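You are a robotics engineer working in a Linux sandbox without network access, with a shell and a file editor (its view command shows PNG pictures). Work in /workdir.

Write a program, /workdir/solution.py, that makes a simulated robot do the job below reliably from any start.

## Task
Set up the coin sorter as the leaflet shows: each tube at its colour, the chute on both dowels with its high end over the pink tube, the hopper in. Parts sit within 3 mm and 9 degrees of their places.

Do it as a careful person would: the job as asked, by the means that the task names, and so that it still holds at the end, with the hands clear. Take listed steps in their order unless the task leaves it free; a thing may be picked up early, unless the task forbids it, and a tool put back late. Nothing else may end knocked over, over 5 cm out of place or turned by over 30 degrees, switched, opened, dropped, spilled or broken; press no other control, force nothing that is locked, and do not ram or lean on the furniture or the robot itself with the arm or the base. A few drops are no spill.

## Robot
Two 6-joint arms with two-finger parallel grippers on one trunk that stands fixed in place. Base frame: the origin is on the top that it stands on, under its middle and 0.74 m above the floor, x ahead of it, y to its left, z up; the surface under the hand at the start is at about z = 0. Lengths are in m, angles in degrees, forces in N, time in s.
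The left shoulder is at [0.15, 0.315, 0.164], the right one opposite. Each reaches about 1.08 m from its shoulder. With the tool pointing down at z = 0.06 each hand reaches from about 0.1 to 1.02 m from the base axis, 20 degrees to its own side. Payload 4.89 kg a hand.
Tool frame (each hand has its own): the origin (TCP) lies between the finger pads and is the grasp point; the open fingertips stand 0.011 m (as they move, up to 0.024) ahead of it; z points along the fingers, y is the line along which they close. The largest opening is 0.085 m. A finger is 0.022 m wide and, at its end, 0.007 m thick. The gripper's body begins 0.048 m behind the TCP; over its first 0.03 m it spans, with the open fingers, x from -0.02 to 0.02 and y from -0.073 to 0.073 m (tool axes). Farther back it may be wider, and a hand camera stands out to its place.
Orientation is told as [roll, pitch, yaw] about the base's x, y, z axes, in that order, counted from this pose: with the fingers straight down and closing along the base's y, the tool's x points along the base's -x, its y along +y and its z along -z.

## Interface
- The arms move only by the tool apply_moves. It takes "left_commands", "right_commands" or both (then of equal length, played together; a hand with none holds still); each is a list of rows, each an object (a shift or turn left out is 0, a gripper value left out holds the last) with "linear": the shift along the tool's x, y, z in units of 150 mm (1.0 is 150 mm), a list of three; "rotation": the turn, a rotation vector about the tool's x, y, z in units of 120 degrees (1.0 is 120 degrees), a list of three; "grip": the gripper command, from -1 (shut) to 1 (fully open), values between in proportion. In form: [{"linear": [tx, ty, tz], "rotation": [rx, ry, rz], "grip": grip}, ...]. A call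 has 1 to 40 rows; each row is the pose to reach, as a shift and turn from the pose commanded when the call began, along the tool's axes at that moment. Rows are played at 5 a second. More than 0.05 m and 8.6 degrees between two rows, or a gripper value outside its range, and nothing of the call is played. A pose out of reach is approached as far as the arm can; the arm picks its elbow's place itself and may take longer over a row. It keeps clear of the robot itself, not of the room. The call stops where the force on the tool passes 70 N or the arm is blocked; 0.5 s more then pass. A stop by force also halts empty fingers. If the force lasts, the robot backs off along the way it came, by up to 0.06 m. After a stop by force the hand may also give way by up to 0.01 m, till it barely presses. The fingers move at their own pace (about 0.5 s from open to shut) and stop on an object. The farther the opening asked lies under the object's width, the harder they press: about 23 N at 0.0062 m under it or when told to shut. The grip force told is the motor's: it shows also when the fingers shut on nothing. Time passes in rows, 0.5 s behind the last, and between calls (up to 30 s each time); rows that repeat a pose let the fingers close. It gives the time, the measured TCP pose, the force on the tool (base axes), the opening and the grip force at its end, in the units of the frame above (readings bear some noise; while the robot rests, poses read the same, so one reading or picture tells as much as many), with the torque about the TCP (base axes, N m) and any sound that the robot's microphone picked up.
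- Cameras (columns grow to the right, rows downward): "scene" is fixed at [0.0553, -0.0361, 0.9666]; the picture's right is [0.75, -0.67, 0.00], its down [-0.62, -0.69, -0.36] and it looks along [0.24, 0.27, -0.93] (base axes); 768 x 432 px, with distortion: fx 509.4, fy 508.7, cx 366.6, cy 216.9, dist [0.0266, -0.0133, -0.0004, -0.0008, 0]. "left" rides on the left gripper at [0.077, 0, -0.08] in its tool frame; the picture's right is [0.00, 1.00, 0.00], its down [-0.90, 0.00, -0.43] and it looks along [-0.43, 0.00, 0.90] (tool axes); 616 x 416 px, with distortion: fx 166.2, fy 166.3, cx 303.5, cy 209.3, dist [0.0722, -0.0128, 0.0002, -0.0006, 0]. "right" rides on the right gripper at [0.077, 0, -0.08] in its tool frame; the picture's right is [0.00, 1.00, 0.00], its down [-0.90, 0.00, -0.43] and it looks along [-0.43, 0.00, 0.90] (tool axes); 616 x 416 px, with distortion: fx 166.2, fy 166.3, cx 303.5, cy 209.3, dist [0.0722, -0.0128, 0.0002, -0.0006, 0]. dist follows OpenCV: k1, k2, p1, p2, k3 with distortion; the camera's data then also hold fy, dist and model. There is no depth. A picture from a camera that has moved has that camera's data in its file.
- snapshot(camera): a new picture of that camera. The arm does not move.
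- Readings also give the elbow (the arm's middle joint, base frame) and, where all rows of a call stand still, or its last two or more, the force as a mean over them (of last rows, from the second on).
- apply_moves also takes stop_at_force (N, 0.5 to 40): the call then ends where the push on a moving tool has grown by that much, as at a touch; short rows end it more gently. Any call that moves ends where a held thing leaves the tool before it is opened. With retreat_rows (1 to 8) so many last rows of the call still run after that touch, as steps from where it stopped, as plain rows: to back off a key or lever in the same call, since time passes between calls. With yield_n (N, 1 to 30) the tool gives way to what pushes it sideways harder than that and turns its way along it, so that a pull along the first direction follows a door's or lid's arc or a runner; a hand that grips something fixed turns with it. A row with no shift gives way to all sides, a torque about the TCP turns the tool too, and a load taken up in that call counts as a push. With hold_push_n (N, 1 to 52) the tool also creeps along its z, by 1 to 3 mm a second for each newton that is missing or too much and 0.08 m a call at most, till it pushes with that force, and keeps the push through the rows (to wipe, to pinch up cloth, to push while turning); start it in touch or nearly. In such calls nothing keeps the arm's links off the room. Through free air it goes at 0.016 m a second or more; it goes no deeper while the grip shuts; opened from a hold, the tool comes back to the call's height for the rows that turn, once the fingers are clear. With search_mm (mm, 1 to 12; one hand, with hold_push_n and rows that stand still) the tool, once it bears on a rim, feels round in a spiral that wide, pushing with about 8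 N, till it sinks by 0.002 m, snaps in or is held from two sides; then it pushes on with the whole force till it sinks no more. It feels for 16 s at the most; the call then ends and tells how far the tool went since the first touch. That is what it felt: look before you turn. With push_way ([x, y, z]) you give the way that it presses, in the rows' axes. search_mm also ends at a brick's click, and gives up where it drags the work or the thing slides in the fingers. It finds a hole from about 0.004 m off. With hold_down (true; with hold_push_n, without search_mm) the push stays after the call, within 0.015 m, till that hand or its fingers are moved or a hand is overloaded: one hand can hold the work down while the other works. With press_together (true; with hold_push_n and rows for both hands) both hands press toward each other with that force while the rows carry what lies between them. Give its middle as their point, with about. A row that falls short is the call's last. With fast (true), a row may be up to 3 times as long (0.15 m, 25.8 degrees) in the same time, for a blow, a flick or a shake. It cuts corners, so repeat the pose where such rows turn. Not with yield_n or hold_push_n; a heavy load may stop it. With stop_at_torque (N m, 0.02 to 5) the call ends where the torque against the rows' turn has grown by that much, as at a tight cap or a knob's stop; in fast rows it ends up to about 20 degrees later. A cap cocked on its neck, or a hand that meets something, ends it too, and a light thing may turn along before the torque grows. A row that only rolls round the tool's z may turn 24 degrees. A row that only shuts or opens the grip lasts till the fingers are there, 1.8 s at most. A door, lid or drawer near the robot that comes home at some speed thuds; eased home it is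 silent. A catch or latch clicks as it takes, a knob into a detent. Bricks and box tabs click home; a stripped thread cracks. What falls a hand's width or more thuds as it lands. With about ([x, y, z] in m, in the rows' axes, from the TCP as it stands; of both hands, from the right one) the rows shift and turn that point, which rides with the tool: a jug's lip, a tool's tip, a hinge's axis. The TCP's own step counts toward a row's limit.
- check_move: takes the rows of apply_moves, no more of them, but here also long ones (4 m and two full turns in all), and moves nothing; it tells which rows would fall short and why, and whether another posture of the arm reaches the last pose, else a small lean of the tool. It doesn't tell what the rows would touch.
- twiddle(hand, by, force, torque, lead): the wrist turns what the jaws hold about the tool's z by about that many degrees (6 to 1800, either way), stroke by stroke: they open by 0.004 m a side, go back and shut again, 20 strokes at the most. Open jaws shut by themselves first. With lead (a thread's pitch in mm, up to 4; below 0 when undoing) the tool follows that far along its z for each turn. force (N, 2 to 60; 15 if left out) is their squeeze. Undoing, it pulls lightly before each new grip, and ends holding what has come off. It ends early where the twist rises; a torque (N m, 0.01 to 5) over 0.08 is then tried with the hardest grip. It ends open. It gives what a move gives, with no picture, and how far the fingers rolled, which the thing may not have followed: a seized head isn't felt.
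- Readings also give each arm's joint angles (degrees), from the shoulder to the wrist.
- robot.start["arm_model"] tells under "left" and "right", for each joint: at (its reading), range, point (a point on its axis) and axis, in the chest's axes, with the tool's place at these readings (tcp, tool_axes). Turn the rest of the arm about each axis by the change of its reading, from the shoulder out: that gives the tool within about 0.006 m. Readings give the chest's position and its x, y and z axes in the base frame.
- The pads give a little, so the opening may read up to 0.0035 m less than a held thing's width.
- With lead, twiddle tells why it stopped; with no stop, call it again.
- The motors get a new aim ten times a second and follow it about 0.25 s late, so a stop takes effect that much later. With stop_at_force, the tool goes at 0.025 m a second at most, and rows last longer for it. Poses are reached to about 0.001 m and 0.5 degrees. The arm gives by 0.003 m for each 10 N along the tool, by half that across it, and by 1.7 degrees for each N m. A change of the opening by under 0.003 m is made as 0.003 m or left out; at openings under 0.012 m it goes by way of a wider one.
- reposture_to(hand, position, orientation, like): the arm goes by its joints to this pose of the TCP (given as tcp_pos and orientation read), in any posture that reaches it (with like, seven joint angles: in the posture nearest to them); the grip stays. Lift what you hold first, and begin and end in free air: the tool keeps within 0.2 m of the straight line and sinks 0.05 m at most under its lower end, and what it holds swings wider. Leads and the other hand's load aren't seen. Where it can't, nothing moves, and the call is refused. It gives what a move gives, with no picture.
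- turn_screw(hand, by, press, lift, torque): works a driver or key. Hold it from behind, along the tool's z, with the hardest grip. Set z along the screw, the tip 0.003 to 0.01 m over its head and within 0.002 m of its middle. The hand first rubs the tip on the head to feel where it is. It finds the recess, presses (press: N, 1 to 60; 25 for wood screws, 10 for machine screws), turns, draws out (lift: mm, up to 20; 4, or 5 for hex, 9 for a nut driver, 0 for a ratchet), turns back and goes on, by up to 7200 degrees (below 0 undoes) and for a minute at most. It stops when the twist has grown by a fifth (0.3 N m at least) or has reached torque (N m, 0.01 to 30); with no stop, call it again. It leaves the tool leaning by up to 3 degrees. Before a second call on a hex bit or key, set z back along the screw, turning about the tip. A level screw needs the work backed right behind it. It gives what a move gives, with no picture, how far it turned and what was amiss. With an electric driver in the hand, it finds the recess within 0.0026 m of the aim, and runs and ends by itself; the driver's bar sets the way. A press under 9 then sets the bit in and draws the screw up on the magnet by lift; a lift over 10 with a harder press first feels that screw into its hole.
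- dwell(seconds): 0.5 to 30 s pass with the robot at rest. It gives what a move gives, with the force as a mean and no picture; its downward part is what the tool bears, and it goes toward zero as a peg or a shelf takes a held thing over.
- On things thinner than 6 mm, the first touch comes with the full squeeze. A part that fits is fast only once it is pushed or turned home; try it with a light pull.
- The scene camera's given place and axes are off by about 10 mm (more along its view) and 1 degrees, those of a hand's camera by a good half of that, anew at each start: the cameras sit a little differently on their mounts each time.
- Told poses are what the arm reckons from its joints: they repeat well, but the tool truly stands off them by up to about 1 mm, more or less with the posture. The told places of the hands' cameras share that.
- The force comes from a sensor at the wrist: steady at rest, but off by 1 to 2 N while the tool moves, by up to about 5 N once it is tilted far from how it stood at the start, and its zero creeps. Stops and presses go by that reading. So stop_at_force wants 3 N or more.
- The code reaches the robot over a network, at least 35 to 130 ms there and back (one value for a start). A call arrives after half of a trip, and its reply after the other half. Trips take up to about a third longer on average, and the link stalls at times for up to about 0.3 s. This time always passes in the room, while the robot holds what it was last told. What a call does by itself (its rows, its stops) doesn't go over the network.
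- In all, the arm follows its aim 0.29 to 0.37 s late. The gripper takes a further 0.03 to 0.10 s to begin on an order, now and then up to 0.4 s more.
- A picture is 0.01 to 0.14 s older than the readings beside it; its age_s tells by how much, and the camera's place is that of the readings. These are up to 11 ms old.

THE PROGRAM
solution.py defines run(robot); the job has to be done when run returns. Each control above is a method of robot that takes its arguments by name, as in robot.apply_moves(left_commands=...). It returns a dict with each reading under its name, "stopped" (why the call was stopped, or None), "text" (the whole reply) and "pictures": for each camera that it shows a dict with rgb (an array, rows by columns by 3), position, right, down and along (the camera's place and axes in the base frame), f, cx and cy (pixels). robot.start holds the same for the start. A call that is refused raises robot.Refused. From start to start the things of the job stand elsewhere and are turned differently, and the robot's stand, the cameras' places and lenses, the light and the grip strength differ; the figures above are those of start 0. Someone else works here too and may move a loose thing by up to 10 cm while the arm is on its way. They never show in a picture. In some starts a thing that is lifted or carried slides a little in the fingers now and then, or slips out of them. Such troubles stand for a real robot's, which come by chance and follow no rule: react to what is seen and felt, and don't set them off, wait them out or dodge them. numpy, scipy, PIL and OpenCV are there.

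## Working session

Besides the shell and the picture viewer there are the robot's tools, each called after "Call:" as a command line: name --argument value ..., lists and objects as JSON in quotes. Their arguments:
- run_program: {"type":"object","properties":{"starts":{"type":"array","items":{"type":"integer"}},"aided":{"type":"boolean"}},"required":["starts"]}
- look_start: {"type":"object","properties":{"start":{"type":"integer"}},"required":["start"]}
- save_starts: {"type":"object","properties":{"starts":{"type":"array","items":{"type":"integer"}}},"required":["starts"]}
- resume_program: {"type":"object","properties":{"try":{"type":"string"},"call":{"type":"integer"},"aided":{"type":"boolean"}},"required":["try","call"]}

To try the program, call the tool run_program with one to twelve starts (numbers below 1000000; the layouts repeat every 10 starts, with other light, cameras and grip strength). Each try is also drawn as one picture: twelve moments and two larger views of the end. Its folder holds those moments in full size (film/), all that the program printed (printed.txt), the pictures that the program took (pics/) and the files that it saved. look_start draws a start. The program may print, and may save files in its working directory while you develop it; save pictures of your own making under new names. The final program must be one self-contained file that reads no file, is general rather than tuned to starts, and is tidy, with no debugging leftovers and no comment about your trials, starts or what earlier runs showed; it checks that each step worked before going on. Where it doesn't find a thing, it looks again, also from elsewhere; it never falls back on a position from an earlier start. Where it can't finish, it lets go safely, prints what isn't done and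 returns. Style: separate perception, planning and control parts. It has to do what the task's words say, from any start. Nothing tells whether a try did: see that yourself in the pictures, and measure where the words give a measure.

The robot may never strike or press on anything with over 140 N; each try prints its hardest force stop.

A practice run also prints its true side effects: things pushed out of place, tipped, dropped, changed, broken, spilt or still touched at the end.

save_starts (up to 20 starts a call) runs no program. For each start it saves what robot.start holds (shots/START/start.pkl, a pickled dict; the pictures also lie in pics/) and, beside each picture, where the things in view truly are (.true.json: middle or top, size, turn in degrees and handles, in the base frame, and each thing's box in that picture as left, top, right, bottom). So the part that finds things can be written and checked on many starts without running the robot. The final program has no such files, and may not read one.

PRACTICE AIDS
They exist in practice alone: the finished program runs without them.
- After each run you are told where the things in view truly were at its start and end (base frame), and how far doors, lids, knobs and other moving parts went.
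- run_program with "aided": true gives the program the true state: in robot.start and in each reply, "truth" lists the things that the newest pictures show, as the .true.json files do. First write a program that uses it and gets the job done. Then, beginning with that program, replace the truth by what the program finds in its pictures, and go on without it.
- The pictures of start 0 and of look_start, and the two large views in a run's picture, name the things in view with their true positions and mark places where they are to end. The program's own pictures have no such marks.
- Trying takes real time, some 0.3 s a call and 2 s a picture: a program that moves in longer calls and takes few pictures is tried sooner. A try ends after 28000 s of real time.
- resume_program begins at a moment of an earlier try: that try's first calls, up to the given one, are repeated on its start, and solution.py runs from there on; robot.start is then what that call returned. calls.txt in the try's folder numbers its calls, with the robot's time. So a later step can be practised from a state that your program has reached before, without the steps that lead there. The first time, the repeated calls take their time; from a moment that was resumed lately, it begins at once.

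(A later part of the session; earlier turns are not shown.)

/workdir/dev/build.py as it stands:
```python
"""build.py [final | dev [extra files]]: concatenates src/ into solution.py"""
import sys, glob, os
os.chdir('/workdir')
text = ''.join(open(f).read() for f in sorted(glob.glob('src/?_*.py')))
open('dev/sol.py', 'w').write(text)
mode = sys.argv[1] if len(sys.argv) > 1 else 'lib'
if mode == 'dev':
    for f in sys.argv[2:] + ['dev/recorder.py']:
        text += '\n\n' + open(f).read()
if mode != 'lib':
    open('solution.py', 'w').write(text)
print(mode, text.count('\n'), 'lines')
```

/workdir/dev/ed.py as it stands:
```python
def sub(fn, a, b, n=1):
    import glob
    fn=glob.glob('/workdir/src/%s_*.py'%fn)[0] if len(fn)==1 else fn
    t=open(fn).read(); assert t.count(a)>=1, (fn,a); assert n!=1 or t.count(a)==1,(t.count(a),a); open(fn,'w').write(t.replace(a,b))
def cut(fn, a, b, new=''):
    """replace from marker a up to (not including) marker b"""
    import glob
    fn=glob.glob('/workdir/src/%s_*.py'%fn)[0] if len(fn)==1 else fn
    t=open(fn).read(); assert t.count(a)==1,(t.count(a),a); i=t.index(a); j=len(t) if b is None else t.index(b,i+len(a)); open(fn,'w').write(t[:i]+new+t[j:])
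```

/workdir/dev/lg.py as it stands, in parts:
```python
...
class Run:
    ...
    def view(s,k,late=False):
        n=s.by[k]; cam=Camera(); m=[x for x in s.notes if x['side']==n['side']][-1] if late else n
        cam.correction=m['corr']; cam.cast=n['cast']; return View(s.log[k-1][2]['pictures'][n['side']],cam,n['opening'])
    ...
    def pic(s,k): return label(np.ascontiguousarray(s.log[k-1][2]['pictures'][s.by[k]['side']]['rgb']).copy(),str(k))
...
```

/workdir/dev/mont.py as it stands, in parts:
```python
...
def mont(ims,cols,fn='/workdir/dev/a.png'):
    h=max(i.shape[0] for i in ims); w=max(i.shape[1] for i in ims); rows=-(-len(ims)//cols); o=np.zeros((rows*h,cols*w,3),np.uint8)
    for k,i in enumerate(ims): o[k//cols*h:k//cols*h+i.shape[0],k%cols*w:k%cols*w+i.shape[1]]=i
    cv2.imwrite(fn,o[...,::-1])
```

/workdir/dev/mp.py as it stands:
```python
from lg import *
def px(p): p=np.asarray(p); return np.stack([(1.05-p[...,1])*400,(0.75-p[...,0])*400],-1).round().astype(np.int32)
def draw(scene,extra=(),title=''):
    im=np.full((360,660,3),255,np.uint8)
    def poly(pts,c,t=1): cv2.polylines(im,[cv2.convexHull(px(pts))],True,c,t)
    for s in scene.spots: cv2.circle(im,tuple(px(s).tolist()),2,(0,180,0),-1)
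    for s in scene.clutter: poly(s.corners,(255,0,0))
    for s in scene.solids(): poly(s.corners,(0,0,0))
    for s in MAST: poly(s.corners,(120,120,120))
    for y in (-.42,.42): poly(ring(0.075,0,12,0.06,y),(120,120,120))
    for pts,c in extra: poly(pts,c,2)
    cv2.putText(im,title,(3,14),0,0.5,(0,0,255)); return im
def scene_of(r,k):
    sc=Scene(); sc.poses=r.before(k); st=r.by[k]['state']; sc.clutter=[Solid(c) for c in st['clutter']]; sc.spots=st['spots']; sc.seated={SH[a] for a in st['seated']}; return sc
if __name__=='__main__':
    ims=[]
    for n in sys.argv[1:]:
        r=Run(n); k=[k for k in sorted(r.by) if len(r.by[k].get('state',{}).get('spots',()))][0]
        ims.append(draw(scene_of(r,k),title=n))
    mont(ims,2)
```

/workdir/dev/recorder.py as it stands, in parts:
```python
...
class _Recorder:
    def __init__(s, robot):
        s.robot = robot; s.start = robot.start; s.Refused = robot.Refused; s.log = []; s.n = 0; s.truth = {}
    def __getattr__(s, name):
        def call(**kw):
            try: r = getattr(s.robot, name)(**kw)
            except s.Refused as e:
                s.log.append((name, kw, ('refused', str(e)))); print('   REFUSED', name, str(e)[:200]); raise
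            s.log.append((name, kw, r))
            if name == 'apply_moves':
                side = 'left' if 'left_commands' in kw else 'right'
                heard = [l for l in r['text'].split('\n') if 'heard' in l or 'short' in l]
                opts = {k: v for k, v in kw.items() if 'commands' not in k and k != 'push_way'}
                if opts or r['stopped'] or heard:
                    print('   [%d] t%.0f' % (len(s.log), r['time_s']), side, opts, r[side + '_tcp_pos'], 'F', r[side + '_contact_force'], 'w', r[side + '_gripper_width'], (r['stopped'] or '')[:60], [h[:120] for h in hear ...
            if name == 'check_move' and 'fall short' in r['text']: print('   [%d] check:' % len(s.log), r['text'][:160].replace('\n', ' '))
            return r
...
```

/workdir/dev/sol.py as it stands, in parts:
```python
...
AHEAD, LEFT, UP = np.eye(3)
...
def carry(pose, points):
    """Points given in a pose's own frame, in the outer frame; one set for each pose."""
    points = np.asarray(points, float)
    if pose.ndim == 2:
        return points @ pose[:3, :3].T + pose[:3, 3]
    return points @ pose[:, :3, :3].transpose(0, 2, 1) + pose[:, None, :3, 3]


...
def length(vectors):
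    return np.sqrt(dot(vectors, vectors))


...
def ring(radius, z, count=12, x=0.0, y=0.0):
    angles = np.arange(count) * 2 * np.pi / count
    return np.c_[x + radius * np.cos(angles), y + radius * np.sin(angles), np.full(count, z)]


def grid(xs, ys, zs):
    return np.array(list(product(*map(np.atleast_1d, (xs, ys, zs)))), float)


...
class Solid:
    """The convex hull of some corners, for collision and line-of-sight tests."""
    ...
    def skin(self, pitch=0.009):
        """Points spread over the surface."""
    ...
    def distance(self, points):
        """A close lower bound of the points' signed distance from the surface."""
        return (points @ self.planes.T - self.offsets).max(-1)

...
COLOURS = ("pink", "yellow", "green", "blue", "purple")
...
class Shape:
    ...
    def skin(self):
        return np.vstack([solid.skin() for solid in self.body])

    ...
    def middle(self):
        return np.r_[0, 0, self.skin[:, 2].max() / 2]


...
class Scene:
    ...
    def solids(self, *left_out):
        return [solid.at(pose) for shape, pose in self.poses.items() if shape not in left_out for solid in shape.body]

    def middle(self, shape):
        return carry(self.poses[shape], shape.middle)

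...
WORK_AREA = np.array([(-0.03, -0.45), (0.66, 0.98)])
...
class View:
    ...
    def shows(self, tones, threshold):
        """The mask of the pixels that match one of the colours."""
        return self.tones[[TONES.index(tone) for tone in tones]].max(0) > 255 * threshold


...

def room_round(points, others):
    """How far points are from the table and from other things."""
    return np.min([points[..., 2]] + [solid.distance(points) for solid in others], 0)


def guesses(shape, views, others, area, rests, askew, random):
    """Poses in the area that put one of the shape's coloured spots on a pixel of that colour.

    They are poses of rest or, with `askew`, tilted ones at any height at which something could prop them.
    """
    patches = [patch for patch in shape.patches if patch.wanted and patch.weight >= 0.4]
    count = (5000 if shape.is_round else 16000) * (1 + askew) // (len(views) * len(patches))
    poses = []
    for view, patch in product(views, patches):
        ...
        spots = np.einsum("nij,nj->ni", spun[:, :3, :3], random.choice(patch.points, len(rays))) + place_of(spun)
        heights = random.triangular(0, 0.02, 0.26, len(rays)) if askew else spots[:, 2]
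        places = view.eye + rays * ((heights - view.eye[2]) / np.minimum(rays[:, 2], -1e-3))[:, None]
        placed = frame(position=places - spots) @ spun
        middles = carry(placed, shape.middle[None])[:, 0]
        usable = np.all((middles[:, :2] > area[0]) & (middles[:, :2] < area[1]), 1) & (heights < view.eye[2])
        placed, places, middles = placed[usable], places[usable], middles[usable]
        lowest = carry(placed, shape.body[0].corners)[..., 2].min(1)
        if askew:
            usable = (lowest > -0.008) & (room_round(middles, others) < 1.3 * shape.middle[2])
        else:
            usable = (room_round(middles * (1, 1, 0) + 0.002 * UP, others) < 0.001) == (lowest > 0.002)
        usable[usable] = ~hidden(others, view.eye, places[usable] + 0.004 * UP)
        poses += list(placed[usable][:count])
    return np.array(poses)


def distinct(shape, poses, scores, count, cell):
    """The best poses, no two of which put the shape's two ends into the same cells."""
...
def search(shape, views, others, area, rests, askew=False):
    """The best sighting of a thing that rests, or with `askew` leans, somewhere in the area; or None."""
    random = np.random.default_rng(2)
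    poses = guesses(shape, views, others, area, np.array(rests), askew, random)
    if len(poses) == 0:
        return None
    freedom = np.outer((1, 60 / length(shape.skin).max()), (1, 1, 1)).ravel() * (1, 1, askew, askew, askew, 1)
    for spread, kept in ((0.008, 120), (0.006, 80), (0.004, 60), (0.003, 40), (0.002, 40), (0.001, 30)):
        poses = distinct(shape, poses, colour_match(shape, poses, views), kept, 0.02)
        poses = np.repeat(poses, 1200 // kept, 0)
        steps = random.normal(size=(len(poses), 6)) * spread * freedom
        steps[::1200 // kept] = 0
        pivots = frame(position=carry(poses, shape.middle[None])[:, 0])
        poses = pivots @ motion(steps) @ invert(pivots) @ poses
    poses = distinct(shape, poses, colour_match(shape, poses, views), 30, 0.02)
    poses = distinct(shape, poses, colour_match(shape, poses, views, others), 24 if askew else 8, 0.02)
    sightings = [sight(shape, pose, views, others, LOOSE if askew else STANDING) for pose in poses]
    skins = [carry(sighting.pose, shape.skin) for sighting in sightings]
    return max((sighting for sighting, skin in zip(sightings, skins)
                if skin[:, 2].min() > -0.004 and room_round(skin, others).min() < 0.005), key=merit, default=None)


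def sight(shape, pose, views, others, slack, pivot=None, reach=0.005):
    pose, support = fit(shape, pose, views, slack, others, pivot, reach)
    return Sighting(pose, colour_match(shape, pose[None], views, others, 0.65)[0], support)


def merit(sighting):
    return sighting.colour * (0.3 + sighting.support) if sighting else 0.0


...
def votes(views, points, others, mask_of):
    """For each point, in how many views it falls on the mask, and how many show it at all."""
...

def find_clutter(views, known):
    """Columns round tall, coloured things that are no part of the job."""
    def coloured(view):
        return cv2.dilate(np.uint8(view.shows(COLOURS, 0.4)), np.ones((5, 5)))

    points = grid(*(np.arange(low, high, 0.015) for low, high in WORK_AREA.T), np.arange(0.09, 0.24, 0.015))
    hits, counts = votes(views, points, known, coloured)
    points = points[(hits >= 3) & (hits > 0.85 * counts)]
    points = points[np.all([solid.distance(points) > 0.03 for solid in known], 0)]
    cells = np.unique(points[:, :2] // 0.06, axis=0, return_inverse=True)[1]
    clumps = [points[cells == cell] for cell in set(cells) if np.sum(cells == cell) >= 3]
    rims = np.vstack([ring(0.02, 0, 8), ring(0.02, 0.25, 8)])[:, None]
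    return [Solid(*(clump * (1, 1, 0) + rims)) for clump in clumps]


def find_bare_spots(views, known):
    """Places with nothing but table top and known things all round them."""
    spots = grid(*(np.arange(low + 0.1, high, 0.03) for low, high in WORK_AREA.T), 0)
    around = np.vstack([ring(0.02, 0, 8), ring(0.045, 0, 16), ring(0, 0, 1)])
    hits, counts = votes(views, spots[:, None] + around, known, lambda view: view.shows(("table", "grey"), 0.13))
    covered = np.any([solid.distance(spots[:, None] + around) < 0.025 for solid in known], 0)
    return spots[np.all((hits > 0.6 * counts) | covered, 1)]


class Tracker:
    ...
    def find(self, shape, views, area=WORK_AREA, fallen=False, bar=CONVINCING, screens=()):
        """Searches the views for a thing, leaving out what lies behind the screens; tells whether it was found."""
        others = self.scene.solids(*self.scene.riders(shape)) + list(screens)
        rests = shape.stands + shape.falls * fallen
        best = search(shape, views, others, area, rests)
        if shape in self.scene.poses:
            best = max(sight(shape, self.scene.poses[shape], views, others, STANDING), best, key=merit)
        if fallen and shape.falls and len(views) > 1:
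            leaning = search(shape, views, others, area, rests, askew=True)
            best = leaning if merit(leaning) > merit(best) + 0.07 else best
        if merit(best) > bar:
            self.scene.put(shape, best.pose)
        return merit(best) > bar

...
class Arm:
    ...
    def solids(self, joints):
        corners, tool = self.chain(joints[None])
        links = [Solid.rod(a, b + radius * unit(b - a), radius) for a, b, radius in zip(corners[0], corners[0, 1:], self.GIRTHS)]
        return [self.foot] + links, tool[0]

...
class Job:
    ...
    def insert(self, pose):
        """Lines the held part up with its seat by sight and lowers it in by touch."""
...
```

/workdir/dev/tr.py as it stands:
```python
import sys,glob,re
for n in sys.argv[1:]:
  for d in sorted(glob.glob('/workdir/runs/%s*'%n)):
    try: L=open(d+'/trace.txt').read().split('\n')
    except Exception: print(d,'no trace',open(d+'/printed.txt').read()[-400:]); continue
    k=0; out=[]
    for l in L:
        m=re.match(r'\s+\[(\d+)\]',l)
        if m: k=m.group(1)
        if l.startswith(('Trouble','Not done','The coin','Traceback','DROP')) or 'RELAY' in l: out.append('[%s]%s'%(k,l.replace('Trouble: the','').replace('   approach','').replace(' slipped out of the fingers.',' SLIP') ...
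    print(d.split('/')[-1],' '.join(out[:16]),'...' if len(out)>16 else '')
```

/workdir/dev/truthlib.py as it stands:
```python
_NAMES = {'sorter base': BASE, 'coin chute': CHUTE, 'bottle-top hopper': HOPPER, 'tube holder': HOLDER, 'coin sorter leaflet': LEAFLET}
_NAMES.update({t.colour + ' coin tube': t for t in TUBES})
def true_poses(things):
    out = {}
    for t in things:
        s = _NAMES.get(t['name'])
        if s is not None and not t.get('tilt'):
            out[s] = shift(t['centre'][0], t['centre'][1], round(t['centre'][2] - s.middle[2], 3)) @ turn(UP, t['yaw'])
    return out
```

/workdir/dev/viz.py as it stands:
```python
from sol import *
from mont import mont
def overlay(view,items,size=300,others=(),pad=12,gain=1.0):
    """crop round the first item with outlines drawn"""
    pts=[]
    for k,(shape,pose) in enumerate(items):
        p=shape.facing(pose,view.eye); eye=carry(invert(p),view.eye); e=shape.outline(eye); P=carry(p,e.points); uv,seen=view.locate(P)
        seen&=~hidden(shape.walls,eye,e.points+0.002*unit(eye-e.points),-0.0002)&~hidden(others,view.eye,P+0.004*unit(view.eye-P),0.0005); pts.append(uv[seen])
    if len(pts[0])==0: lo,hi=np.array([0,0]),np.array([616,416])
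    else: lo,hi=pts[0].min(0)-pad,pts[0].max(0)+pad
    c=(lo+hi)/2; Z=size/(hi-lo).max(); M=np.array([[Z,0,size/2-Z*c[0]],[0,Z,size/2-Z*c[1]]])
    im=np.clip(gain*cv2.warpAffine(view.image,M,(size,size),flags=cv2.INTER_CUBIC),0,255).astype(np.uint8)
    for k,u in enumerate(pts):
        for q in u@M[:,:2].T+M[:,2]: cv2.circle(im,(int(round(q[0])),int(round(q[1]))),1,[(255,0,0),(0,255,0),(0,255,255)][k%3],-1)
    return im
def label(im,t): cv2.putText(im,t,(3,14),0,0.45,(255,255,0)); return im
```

Call:
run_program --starts '[32,37]' --aided true

```text
start 32: the program ran to its end; ended at 4395 s after 1844 calls; force stops 0; side effects: none; picture: runs/019_start32/film.png
truly, at the start (base frame, m): sorter base middle [0.365, 0.194, 0.051], turned -72.0 degrees; pink coin tube middle [0.125, 0.161, 0.03], turned 81.0 degrees; yellow coin tube middle [0.213, 0.003, 0.03], turned -24.0 degrees; green coin tube middle [0.227, 0.34, 0.03], turned -2.0 degrees; blue coin tube middle [0.127, 0.076, 0.03], turned -156.0 degrees; purple coin tube middle [0.157, 0.223, 0.03], turned -88.0 degrees; coin chute middle [0.303, 0.463, 0.046], turned 149.0 degrees; bottle-top hopper middle [0.263, -0.064, 0.028], turned -18.0 degrees; coin sorter leaflet middle [0.595, 0.154, 0.133], turned -85.0 degrees; pink plug middle [0.352, -0.152, 0.006], turned -90.0 degrees; tube holder middle [0.208, 0.19, 0.007], turned -90.0 degrees; pink plug middle [0.352, -0.248, 0.006], turned -90.0 degrees; pink lead middle [0.249, -0.2, 0.003]; yellow plug middle [0.352, -0.292, 0.006], turned -90.0 degrees
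truly, at the end (base frame, m): sorter base middle [0.365, 0.194, 0.051], turned -72.0 degrees; pink coin tube middle [0.35, 0.243, 0.048], turned 117.0 degrees; yellow coin tube middle [0.36, 0.209, 0.048], turned -91.0 degrees; green coin tube middle [0.371, 0.175, 0.048], turned -9.0 degrees; blue coin tube middle [0.382, 0.141, 0.048], turned -116.0 degrees; purple coin tube middle [0.393, 0.106, 0.048], turned -86.0 degrees; coin chute middle [0.365, 0.195, 0.13], turned -73.0 degrees; bottle-top hopper middle [0.263, -0.064, 0.028], turned -18.0 degrees
Trouble: no hand can bring the hopper to its place.
Giving up: too many attempts have failed.
Not done: hopper.
calls 1844 pics 333 real 3479 cpu 889

start 37: the program ran to its end; ended at 504 s after 289 calls; force stops 0; side effects: none; picture: runs/019_start37/film.png
truly, at the start (base frame, m): sorter base middle [0.355, 0.182, 0.051], turned -99.0 degrees; pink coin tube middle [0.234, 0.231, 0.03], turned 24.0 degrees; yellow coin tube middle [0.195, 0.045, 0.03], turned -37.0 degrees; green coin tube middle [0.233, 0.449, 0.03], turned 38.0 degrees; blue coin tube middle [0.082, 0.199, 0.03], turned 155.0 degrees; purple coin tube middle [0.119, 0.252, 0.03], turned -5.0 degrees; coin chute middle [0.377, 0.502, 0.046], turned 104.0 degrees; bottle-top hopper middle [0.332, -0.076, 0.028], turned 58.0 degrees; coin sorter leaflet middle [0.566, 0.222, 0.133], turned -93.0 degrees; pink plug middle [0.352, -0.152, 0.006], turned -90.0 degrees; pink plug middle [0.352, -0.248, 0.006], turned -90.0 degrees; pink lead middle [0.249, -0.2, 0.003]; tube holder middle [0.196, 0.232, 0.007], turned -89.0 degrees; yellow plug middle [0.352, -0.292, 0.006], turned -90.0 degrees
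truly, at the end (base frame, m): sorter base middle [0.355, 0.182, 0.051], turned -99.0 degrees; pink coin tube middle [0.364, 0.233, 0.048], turned 9.0 degrees; yellow coin tube middle [0.358, 0.197, 0.048], turned -54.0 degrees; green coin tube middle [0.352, 0.162, 0.048], turned -118.0 degrees; blue coin tube middle [0.346, 0.126, 0.048], turned 124.0 degrees; purple coin tube middle [0.34, 0.091, 0.048], turned -127.0 degrees; coin chute middle [0.355, 0.182, 0.13], turned -99.0 degrees; bottle-top hopper middle [0.369, 0.272, 0.191], turned 125.0 degrees
hopper
None
The coin sorter is set up.
calls 289 pics 73 real 476 cpu 91
```

```bash
cd /workdir; python dev/tr.py 019; ./dev/seg 019_start32 0 110 | cut -c1-150; grep -n -A30 '^hopper' runs/019_start32/trace.txt | head -60 | cut -c1-170
```

```text
019_start32 [252]Trouble: no hand can bring the hopper to its place. [428]Trouble: no hand can bring the hopper to its place. [592]Trouble: no hand can bring the hopper to its place. [698]Trouble: no hand can bring the hopper to its place. [849]Trouble: no hand can bring the hopper to its place. [1016]Trouble: no hand can bring the hopper to its place. [1180]Trouble: no hand can bring the hopper to its place. [1215]Trouble: no hand can bring the hopper to its place. [1381]Trouble: no hand can bring the hopper to its place. [1415]Trouble: no hand can bring the hopper to its place. [1581]Trouble: no hand can bring the hopper to its place. [1619]Trouble: no hand can bring the hopper to its place. [1802]Trouble: no hand can bring the hopper to its place. [1840]Trouble: no hand can bring the hopper to its place. [1840]Not done: hopper. 
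019_start37 [287]The coin sorter is set up. 
purple tube
   [12] find base 3 True c0.93 s0.55 m0.79 err -0.1 8.2 -3.0 yaw -0.67  2.8s
   [12] find leaflet 3 True c0.91 s0.46 m0.69 err -1.3 6.0 -0.5 yaw -0.78  0.8s
   [34] calibrate True [-6.1 -0.5 -7.9 -0.4 -0.3 -0.2] err -0.4 0.8 0.2 yaw -0.35 [0.77 0.76 0.72 0.7  0.76 0.77]
   [59] find base 3 True c0.95 s0.60 m0.86 err 2.9 -1.3 -1.0 yaw -0.51  3.2s
   [59] find leaflet 13 True c0.92 s0.53 m0.76 err 3.1 0.6 0.2 yaw -0.30  3.1s
   [80] calibrate True [-1.7 -3.5 -6.6 -0.3  0.5  0.3] err 0.1 -0.0 -0.1 yaw -0.55 [0.74 0.75 0.71 0.72 0.73 0.77]
   [93] find leaflet 20 True c0.93 s0.49 m0.73 err 2.4 -0.2 1.0 yaw -0.46 -> err 2.0 0.3 1.6 yaw -0.42 5.2s
   [93] find holder 20 True c0.97 s0.70 m0.97 err -0.3 0.4 -0.1 yaw 179.97  5.3s
   [93] find chute 20 True c0.86 s0.54 m0.72 err -0.8 0.5 0.7 yaw 0.09  23.1s
   [93] find hopper 20 True c0.89 s0.54 m0.75 err -0.5 0.1 -1.1  3.7s
   [93] find purple tube 20 True c0.81 s0.36 m0.53 err 0.0 0.2 0.2  3.2s
   [93] find blue tube 20 True c0.85 s0.49 m0.67 err -0.1 0.9 -0.3  3.2s
   [93] find green tube 20 True c0.79 s0.40 m0.56 err -0.4 0.3 0.7  3.2s
   [93] find yellow tube 20 True c0.87 s0.42 m0.63 err -0.2 0.2 -0.3  3.4s
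   [93] find pink tube 20 True c0.86 s0.43 m0.63 err -0.4 0.3 -0.2  3.1s
   approach purple tube right cost 4.1 tilt 0/0 seat 27s
   [101] confirm purple tube True c0.81 s0.54 m0.68 err -0.7 0.7 0.2
   [103] t226 right {'stop_at_force': 5} [0.1572, 0.2237, 0.0554] F [0.6, -0.1, 0.0] w 0.0407  []
   [104] confirm purple tube True c0.77 s0.58 m0.67 err -0.7 0.7 0.5
   [108] held purple tube c0.77 s0.66 m0.74 err -0.7 1.2 0.7 slid [ 0.9 -0.6 -0.8]
100:hopper
101-Trouble: no hand can bring the hopper to its place.
102:hopper
103-     askew c0.94 s0.67 m0.91 err -1.0 -0.4 -0.0
104-   [261] find hopper 2 True c0.94 s0.63 m0.88 err -0.9 -0.4 -0.5  1.9s
105-     askew c0.97 s0.54 m0.81 err -0.1 -2.3 1.6 tilt 3.7/0
106-   [269] find hopper 3 True c0.92 s0.51 m0.75 err -0.6 -0.6 -0.5  2.6s
107-     askew c0.94 s0.54 m0.79 err 5.6 2.9 4.6 tilt 19.0/0
108-   [278] find hopper 3 True c0.86 s0.51 m0.69 err -0.1 -1.0 -0.4 -> err 5.6 2.9 4.6 tilt 19.0/0 2.6s
109-     askew c0.88 s0.53 m0.73 err 2.7 0.9 1.6 tilt 10.8/0
110-   [285] find hopper 3 True c0.86 s0.48 m0.67 err -0.2 -0.9 -0.5  2.3s
111-     askew c0.89 s0.68 m0.87 err 2.9 1.2 0.4 tilt 10.3/0
112-   [290] find hopper 3 True c0.83 s0.50 m0.66 err 0.1 -1.1 -0.3 -> err 2.9 1.2 0.4 tilt 10.3/0 2.4s
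113-     askew c0.89 s0.63 m0.83 err -1.8 2.1 -2.8 tilt 2.9/0
114-   [295] find hopper 3 True c0.86 s0.53 m0.71 err -0.8 0.3 -0.3 -> err -1.8 2.1 -2.8 tilt 2.9/0 2.4s
115-     askew c0.89 s0.49 m0.70 err -10.4 -2.6 8.4 tilt 37.7/0
116-   [304] find hopper 2 True c0.85 s0.45 m0.64 err -0.8 -0.3 -0.5  1.7s
117-     askew c0.89 s0.60 m0.80 err 0.5 1.9 0.7 tilt 5.6/0
118-   [313] find hopper 3 True c0.90 s0.52 m0.74 err -0.5 0.0 -0.4  2.3s
119-     askew c0.94 s0.63 m0.87 err 0.1 1.7 0.8 tilt 4.5/0
120-   [322] find hopper 3 True c0.90 s0.53 m0.75 err -0.7 0.4 -0.4 -> err 0.1 1.7 0.8 tilt 4.5/0 2.3s
121-     askew c0.97 s0.57 m0.85 err 1.5 -3.1 2.4 tilt 10.7/0
122-   [329] find hopper 3 True c0.90 s0.55 m0.77 err -0.9 0.4 -0.4 -> err 1.5 -3.1 2.4 tilt 10.7/0 2.6s
123-     askew c0.93 s0.59 m0.83 err -1.3 1.7 0.8 tilt 4.3/0
124-   [336] find hopper 3 True c0.93 s0.58 m0.82 err -1.0 -0.0 -0.4  2.7s
125-     askew c0.93 s0.64 m0.88 err -1.9 -0.6 0.8 tilt 1.3/0
126-   [343] find hopper 3 True c0.92 s0.65 m0.87 err -1.1 -0.3 -0.4  2.4s
127-     askew c0.93 s0.27 m0.53 err 74.0 -318.3 144.0 tilt 86.1/0
128-   [352] find hopper 2 True c0.87 s0.44 m0.64 err 0.2 -0.3 -0.7  2.1s
129-     askew c0.89 s0.51 m0.72 err 1.2 -2.3 -1.3 tilt 6.8/0
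130-   [358] find hopper 3 True c0.86 s0.47 m0.67 err -0.3 -0.2 -0.6  3.0s
131-     askew c0.83 s0.55 m0.71 err 0.8 -1.0 -0.6 tilt 4.1/0
132-   [363] find hopper 3 True c0.83 s0.51 m0.67 err -0.2 0.4 -0.2  3.0s
--
152:hopper
153-     askew c0.94 s0.75 m0.98 err -1.1 0.5 2.3
154-   [435] find hopper 2 True c0.90 s0.65 m0.85 err -1.0 0.3 -0.4 -> err -1.1 0.5 2.3 1.8s
155-     askew c0.95 s0.65 m0.90 err -0.7 -1.8 4.5 tilt 6.1/0
156-   [441] find hopper 3 True c0.96 s0.49 m0.75 err -0.3 -0.3 -0.4 -> err -0.7 -1.8 4.5 tilt 6.1/0 2.6s
157-     askew c0.92 s0.67 m0.90 err 3.5 2.8 1.0 tilt 12.2/0
158-   [450] find hopper 3 True c0.86 s0.53 m0.71 err 0.1 -0.4 -0.4 -> err 3.5 2.8 1.0 tilt 12.2/0 2.5s
159-     askew c0.92 s0.50 m0.74 err 1.6 10.0 7.9 tilt 31.1/0
160-   [456] find hopper 3 True c0.86 s0.47 m0.67 err 0.6 0.1 -0.4 -> err 1.6 10.0 7.9 tilt 31.1/0 2.4s
161-     askew c0.87 s0.61 m0.79 err 3.3 -0.5 -0.8 tilt 8.2/0
162-   [461] find hopper 3 True c0.84 s0.47 m0.65 err 0.2 -0.5 -0.3 -> err 3.3 -0.5 -0.8 tilt 8.2/0 2.5s
163-     askew c0.87 s0.62 m0.80 err -1.3 3.4 -2.6 tilt 5.5/0
164-   [466] find hopper 3 True c0.86 s0.51 m0.70 err -0.6 0.4 -0.2 -> err -1.3 3.4 -2.6 tilt 5.5/0 2.6s
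165-     askew c0.86 s0.51 m0.69 err -2.6 1.6 3.3 tilt 10.3/0
166-   [475] find hopper 2 True c0.86 s0.48 m0.67 err -1.1 -0.1 -0.5  2.2s
167-     askew c0.93 s0.62 m0.86 err -3.1 1.6 1.0 tilt 7.6/0
168-   [484] find hopper 3 True c0.93 s0.56 m0.80 err -0.5 0.2 -0.4  2.5s
169-     askew c0.93 s0.64 m0.87 err -3.2 3.5 2.8 tilt 11.2/0
170-   [493] find hopper 3 True c0.93 s0.59 m0.83 err -0.6 0.4 -0.4  2.4s
171-     askew c0.93 s0.65 m0.88 err -1.5 4.3 0.9 tilt 10.5/0
172-   [500] find hopper 3 True c0.93 s0.61 m0.84 err -0.7 0.4 -0.4  2.6s
173-     askew c0.93 s0.57 m0.81 err -0.9 0.4 -0.1 tilt 1.2/0
174-   [507] find hopper 3 True c0.92 s0.58 m0.81 err -0.7 -0.1 -0.5  2.9s
175-     askew c0.92 s0.62 m0.85 err -1.9 -0.8 0.7 tilt 1.6/0
176-   [514] find hopper 3 True c0.89 s0.59 m0.80 err -0.9 -0.3 -0.4  2.3s
177-     askew c0.85 s0.50 m0.67 err 117.3 -374.3 118.3 tilt 89.8/0
```

```bash
cd /workdir/dev; python mp.py 019_start32 019_start37; ./seg 019_start32 93 252 | grep -v "held\|stop_at\|confirm" | cut -c1-150
```

```text
   [93] find leaflet 20 True c0.93 s0.49 m0.73 err 2.4 -0.2 1.0 yaw -0.46 -> err 2.0 0.3 1.6 yaw -0.42 5.2s
   [93] find holder 20 True c0.97 s0.70 m0.97 err -0.3 0.4 -0.1 yaw 179.97  5.3s
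   [93] find chute 20 True c0.86 s0.54 m0.72 err -0.8 0.5 0.7 yaw 0.09  23.1s
   [93] find hopper 20 True c0.89 s0.54 m0.75 err -0.5 0.1 -1.1  3.7s
   [93] find purple tube 20 True c0.81 s0.36 m0.53 err 0.0 0.2 0.2  3.2s
   [93] find blue tube 20 True c0.85 s0.49 m0.67 err -0.1 0.9 -0.3  3.2s
   [93] find green tube 20 True c0.79 s0.40 m0.56 err -0.4 0.3 0.7  3.2s
   [93] find yellow tube 20 True c0.87 s0.42 m0.63 err -0.2 0.2 -0.3  3.4s
   [93] find pink tube 20 True c0.86 s0.43 m0.63 err -0.4 0.3 -0.2  3.1s
   approach purple tube right cost 4.1 tilt 0/0 seat 27s
   let go purple tube over seat 0.9
   [120] sits purple tube True c0.83 s0.37 m0.56 err -0.4 1.0 0.2
blue tube
   approach blue tube left cost 1.2 tilt 0/0 seat 10s
   let go blue tube over seat 1.0
   [145] sits blue tube True c0.85 s0.46 m0.65 err -0.3 0.1 -0.1
green tube
   approach green tube right cost 1.5 tilt 0/0 seat 12s
   let go green tube over seat 0.4
   [172] sits green tube True c0.86 s0.39 m0.60 err -0.3 1.0 0.4
yellow tube
   approach yellow tube right cost 6.8 tilt 15/15 seat 5s
   let go yellow tube over seat -0.6
   [194] sits yellow tube True c0.93 s0.43 m0.68 err -0.8 0.7 0.3
pink tube
   approach pink tube left cost 1.7 tilt 0/0 seat 9s
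   let go pink tube over seat 1.0
   [220] sits pink tube True c0.81 s0.44 m0.60 err -0.2 -0.2 0.1
chute
   [227] sits pink tube True c0.83 s0.46 m0.63 err -1.1 -0.7 0.1
   [227] sits yellow tube True c0.94 s0.54 m0.79 err -0.6 -0.4 0.1
   [227] sits green tube True c0.94 s0.49 m0.74 err 0.1 -0.4 0.0
   [227] sits blue tube True c0.90 s0.49 m0.71 err -0.3 -0.5 -0.0
   [227] sits purple tube True c0.91 s0.45 m0.69 err -0.4 -0.3 -0.2
   approach chute left cost 1.8 tilt 0/0 seat 5s
   let go chute over seat -1.8
   [252] sits chute True c0.83 s0.42 m0.60 err 0.4 -1.3 0.1 yaw 0.18
hopper
Trouble: no hand can bring the hopper to its place.
hopper
     askew c0.94 s0.67 m0.91 err -1.0 -0.4 -0.0
```

View /workdir/dev/a.png

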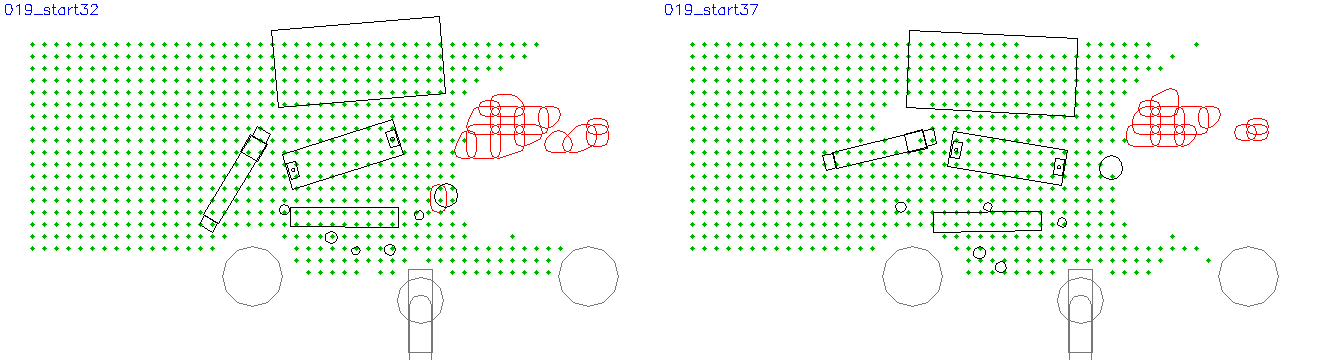

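```bash
cd /workdir/dev; python - <<'E'
from lg import *
r=Run('019_start37'); ks=[k for k in sorted(r.by) if k<100]; print(ks)
print([ (t['name'],t['centre'],t.get('size')) for k in ks[:1]+ks[10:13] for t in r.log[k-1][2]['truth'] if t['name'] not in _NAMES] if 0 else '')
mont([r.pic(k) for k in (ks[0],ks[11],ks[12],ks[25])],2)
E
```

```text
[6, 9, 12, 15, 19, 22, 26, 30, 34, 38, 41, 44, 47, 53, 56, 59, 62, 66, 69, 73, 76, 80, 84, 87, 90, 93]
```

View /workdir/dev/a.png

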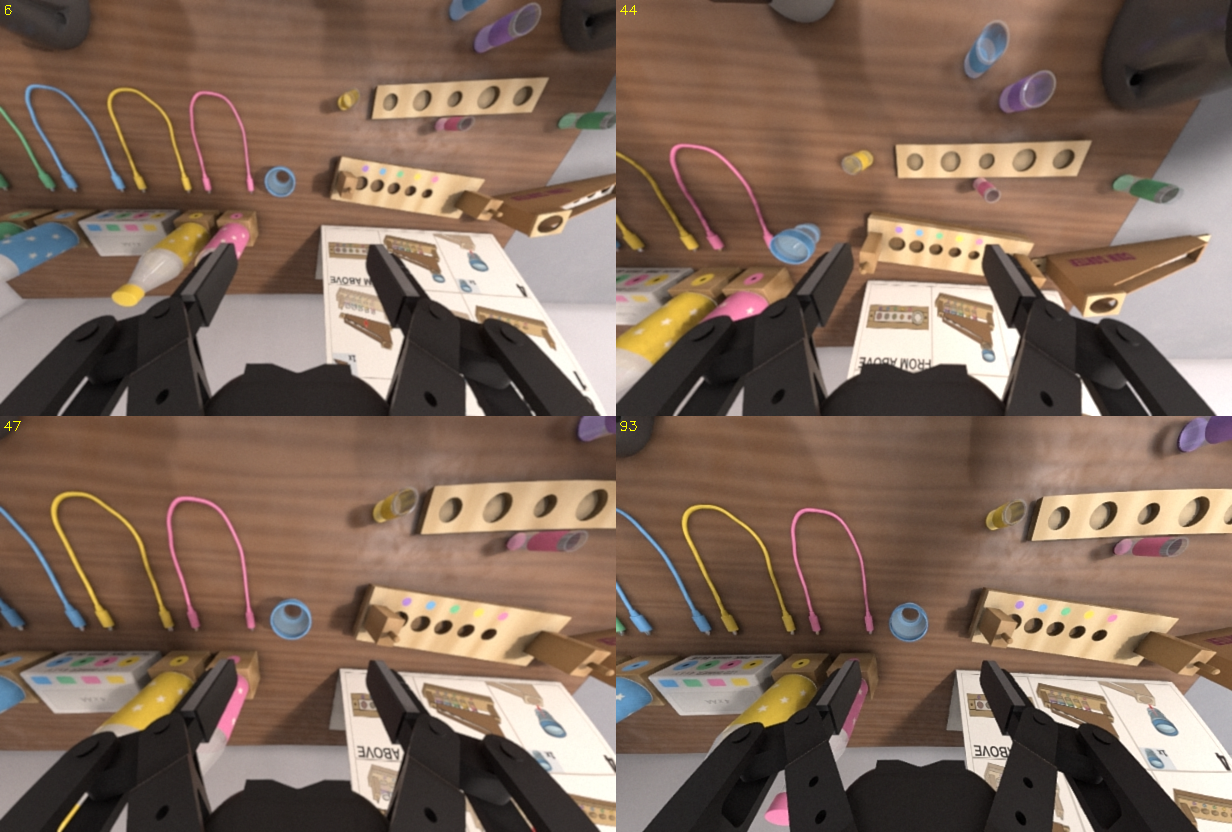

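```bash
cd /workdir/dev; cat > /tmp/e6.py <<'E'
import sys; sys.path.insert(0,'/workdir/dev')
from ed import *
cut('c','def find_clutter(','def find_bare_spots','''def find_clutter(views, known):
    """Tall columns round upright, coloured things that are no part of the job."""
    def coloured(view):
        return cv2.dilate(np.uint8(view.shows(COLOURS, 0.4)), np.ones((5, 5)))

    feet = grid(*(np.arange(low, high, 0.01) for low, high in WORK_AREA.T), 0)
    hits, counts = votes(views, feet[:, None] + grid(0, 0, np.linspace(0.055, 0.115, 5)), known, coloured)
    feet = feet[np.all((hits >= 2) & (hits > 0.75 * counts), 1) & (room_round(feet + 0.05 * UP, known) > 0.03)]
    cells = np.unique(feet[:, :2] // 0.08, axis=0, return_inverse=True)[1]
    rims = np.vstack([ring(0.018, 0, 8), ring(0.018, 0.24, 8)])[:, None]
    return [Solid(*(feet[cells == cell] + rims)) for cell in set(cells) if np.sum(cells == cell) > 1]


''')
E
python /tmp/e6.py; python build.py; cat > t23.py <<'E'
from mp import *
import time
ims=[]
for n in sys.argv[1:]:
    r=Run(n); k=[k for k in sorted(r.by) if len(r.by[k].get('state',{}).get('spots',()))][0]
    sc=scene_of(r,k); ks=[j for j in sorted(r.by) if j<k]
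    if len(ks)>20: ks=[j for i,j in enumerate(ks) if i not in (4,6,8,17,19,21)]
    t=time.time(); sc.clutter=find_clutter([r.view(j,True) for j in ks],sc.solids()); sc.spots=sc.spots[:0]
    ims.append(draw(sc,title=n+' %.1fs'%(time.time()-t))[:,230:])
mont(ims,4)
E
python t23.py 019_start32 019_start37 018_start20 018_start21 018_start23 018_start34 018_start25 018_start26 018_start28 018_start29
```

```text
lib 1863 lines
```

View /workdir/dev/a.png

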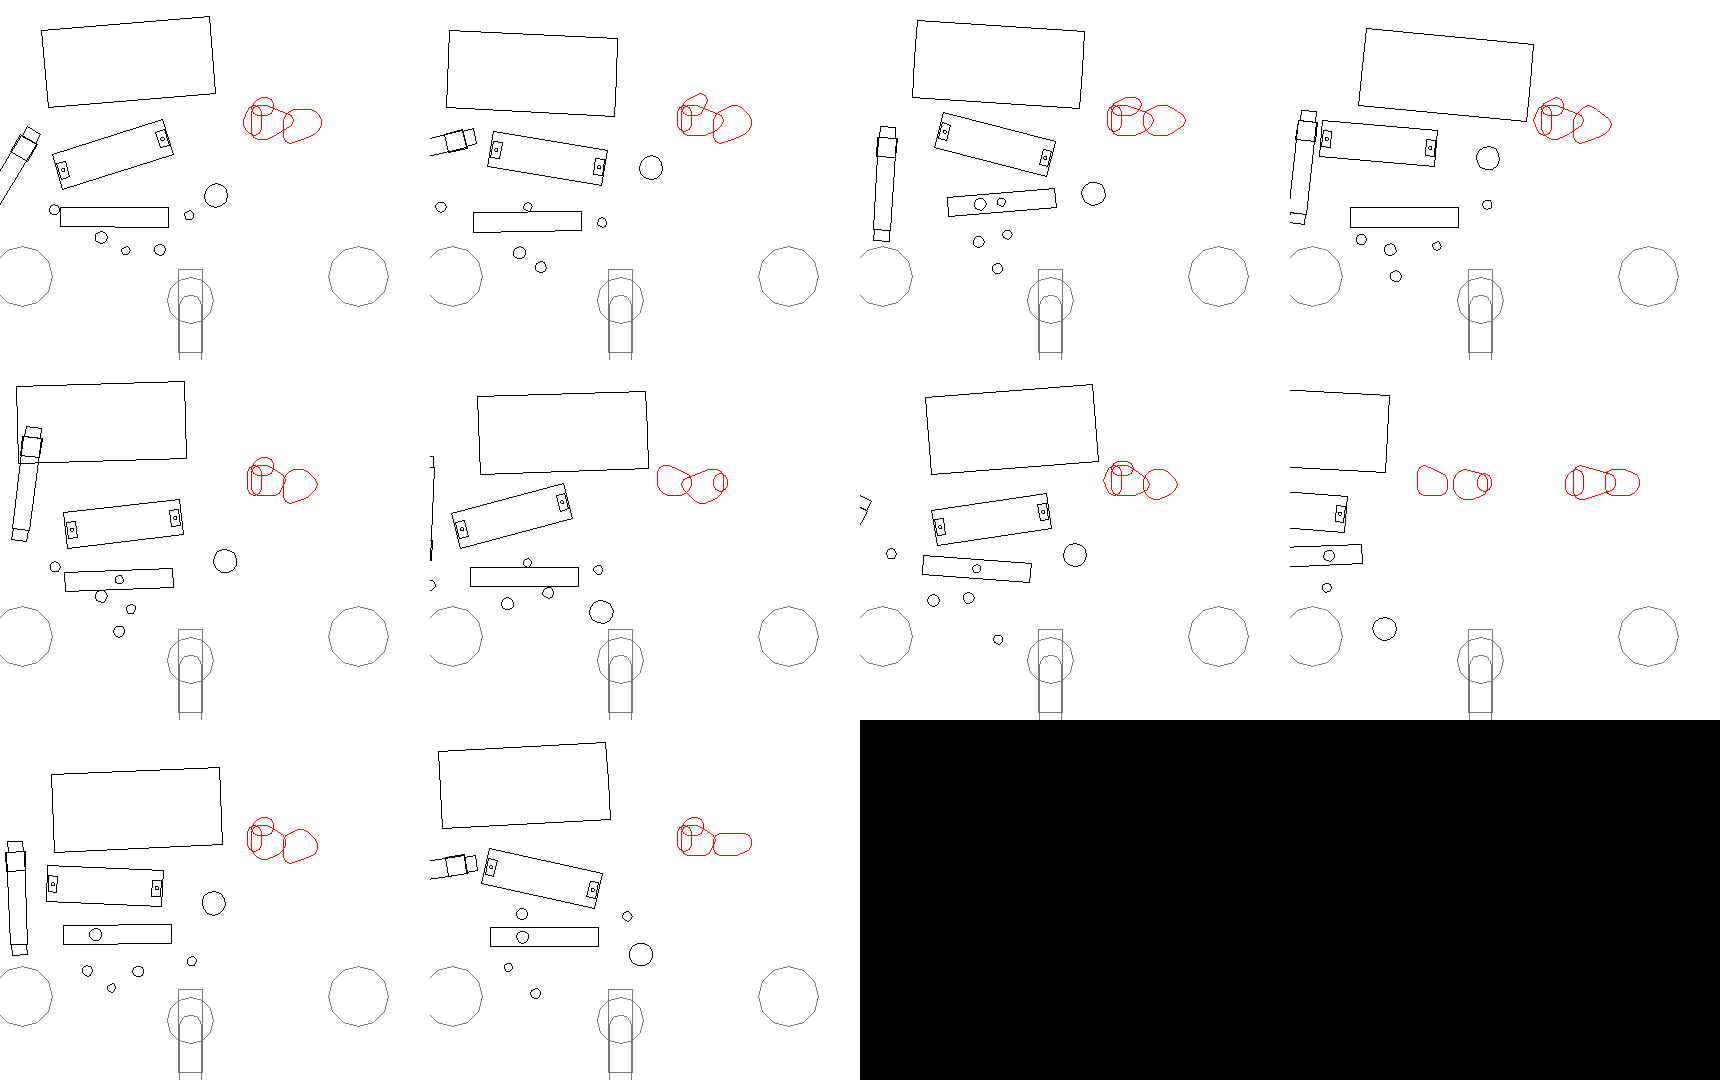

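```bash
cd /workdir/dev; cat > /tmp/e7.py <<'E'
import sys; sys.path.insert(0,'/workdir/dev')
from ed import *
cut('c','def room_round(','def guesses(','''def room_round(points, solids):
    """How far points are from the nearest of the solids."""
    return np.min([np.full(points.shape[:-1], np.inf)] + [solid.distance(points) for solid in solids], 0)


''')
sub('c','usable = (room_round(middles * (1, 1, 0) + 0.002 * UP, others) < 0.001) == (lowest > 0.002)','usable = (room_round(middles * (1, 1, 0), others) < 0.001) == (lowest > 0.002)')
sub('c','(room_round(middles, others) < 1.3 * shape.middle[2])','(room_round(middles, others) < length(shape.skin - shape.middle).max())')
cut('c','''    skins = [carry(sighting.pose''','def sight(','''    if askew:
        sightings = [sighting for sighting in sightings if is_propped(carry(sighting.pose, shape.skin), others)]
    return max(sightings, key=merit, default=None)


def is_propped(skin, others):
    return skin[:, 2].min() > -0.004 and room_round(skin, others).min() < 0.004


''')
sub('c','merit(leaning) > merit(best) + 0.07','merit(leaning) > 1.1 * merit(best) + 0.04')
sub('c','covered = np.any([solid.distance(spots[:, None] + around) < 0.025 for solid in known], 0)','covered = room_round(spots[:, None] + around, known) < 0.025')
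sub('/workdir/dev/recorder.py','''        def call(**kw):
''','''        def call(**kw):
            if len(s.log) > globals().get('_LIMIT', 800) and _time.time() - s.t0 > 900: raise SystemExit('call limit')
''')
sub('/workdir/dev/recorder.py','s.n = 0;','s.n = 0; s.t0 = _time.time();')
E
python /tmp/e7.py; cd ..; ./dev/mk
```

```text
dev 2009 lines
```

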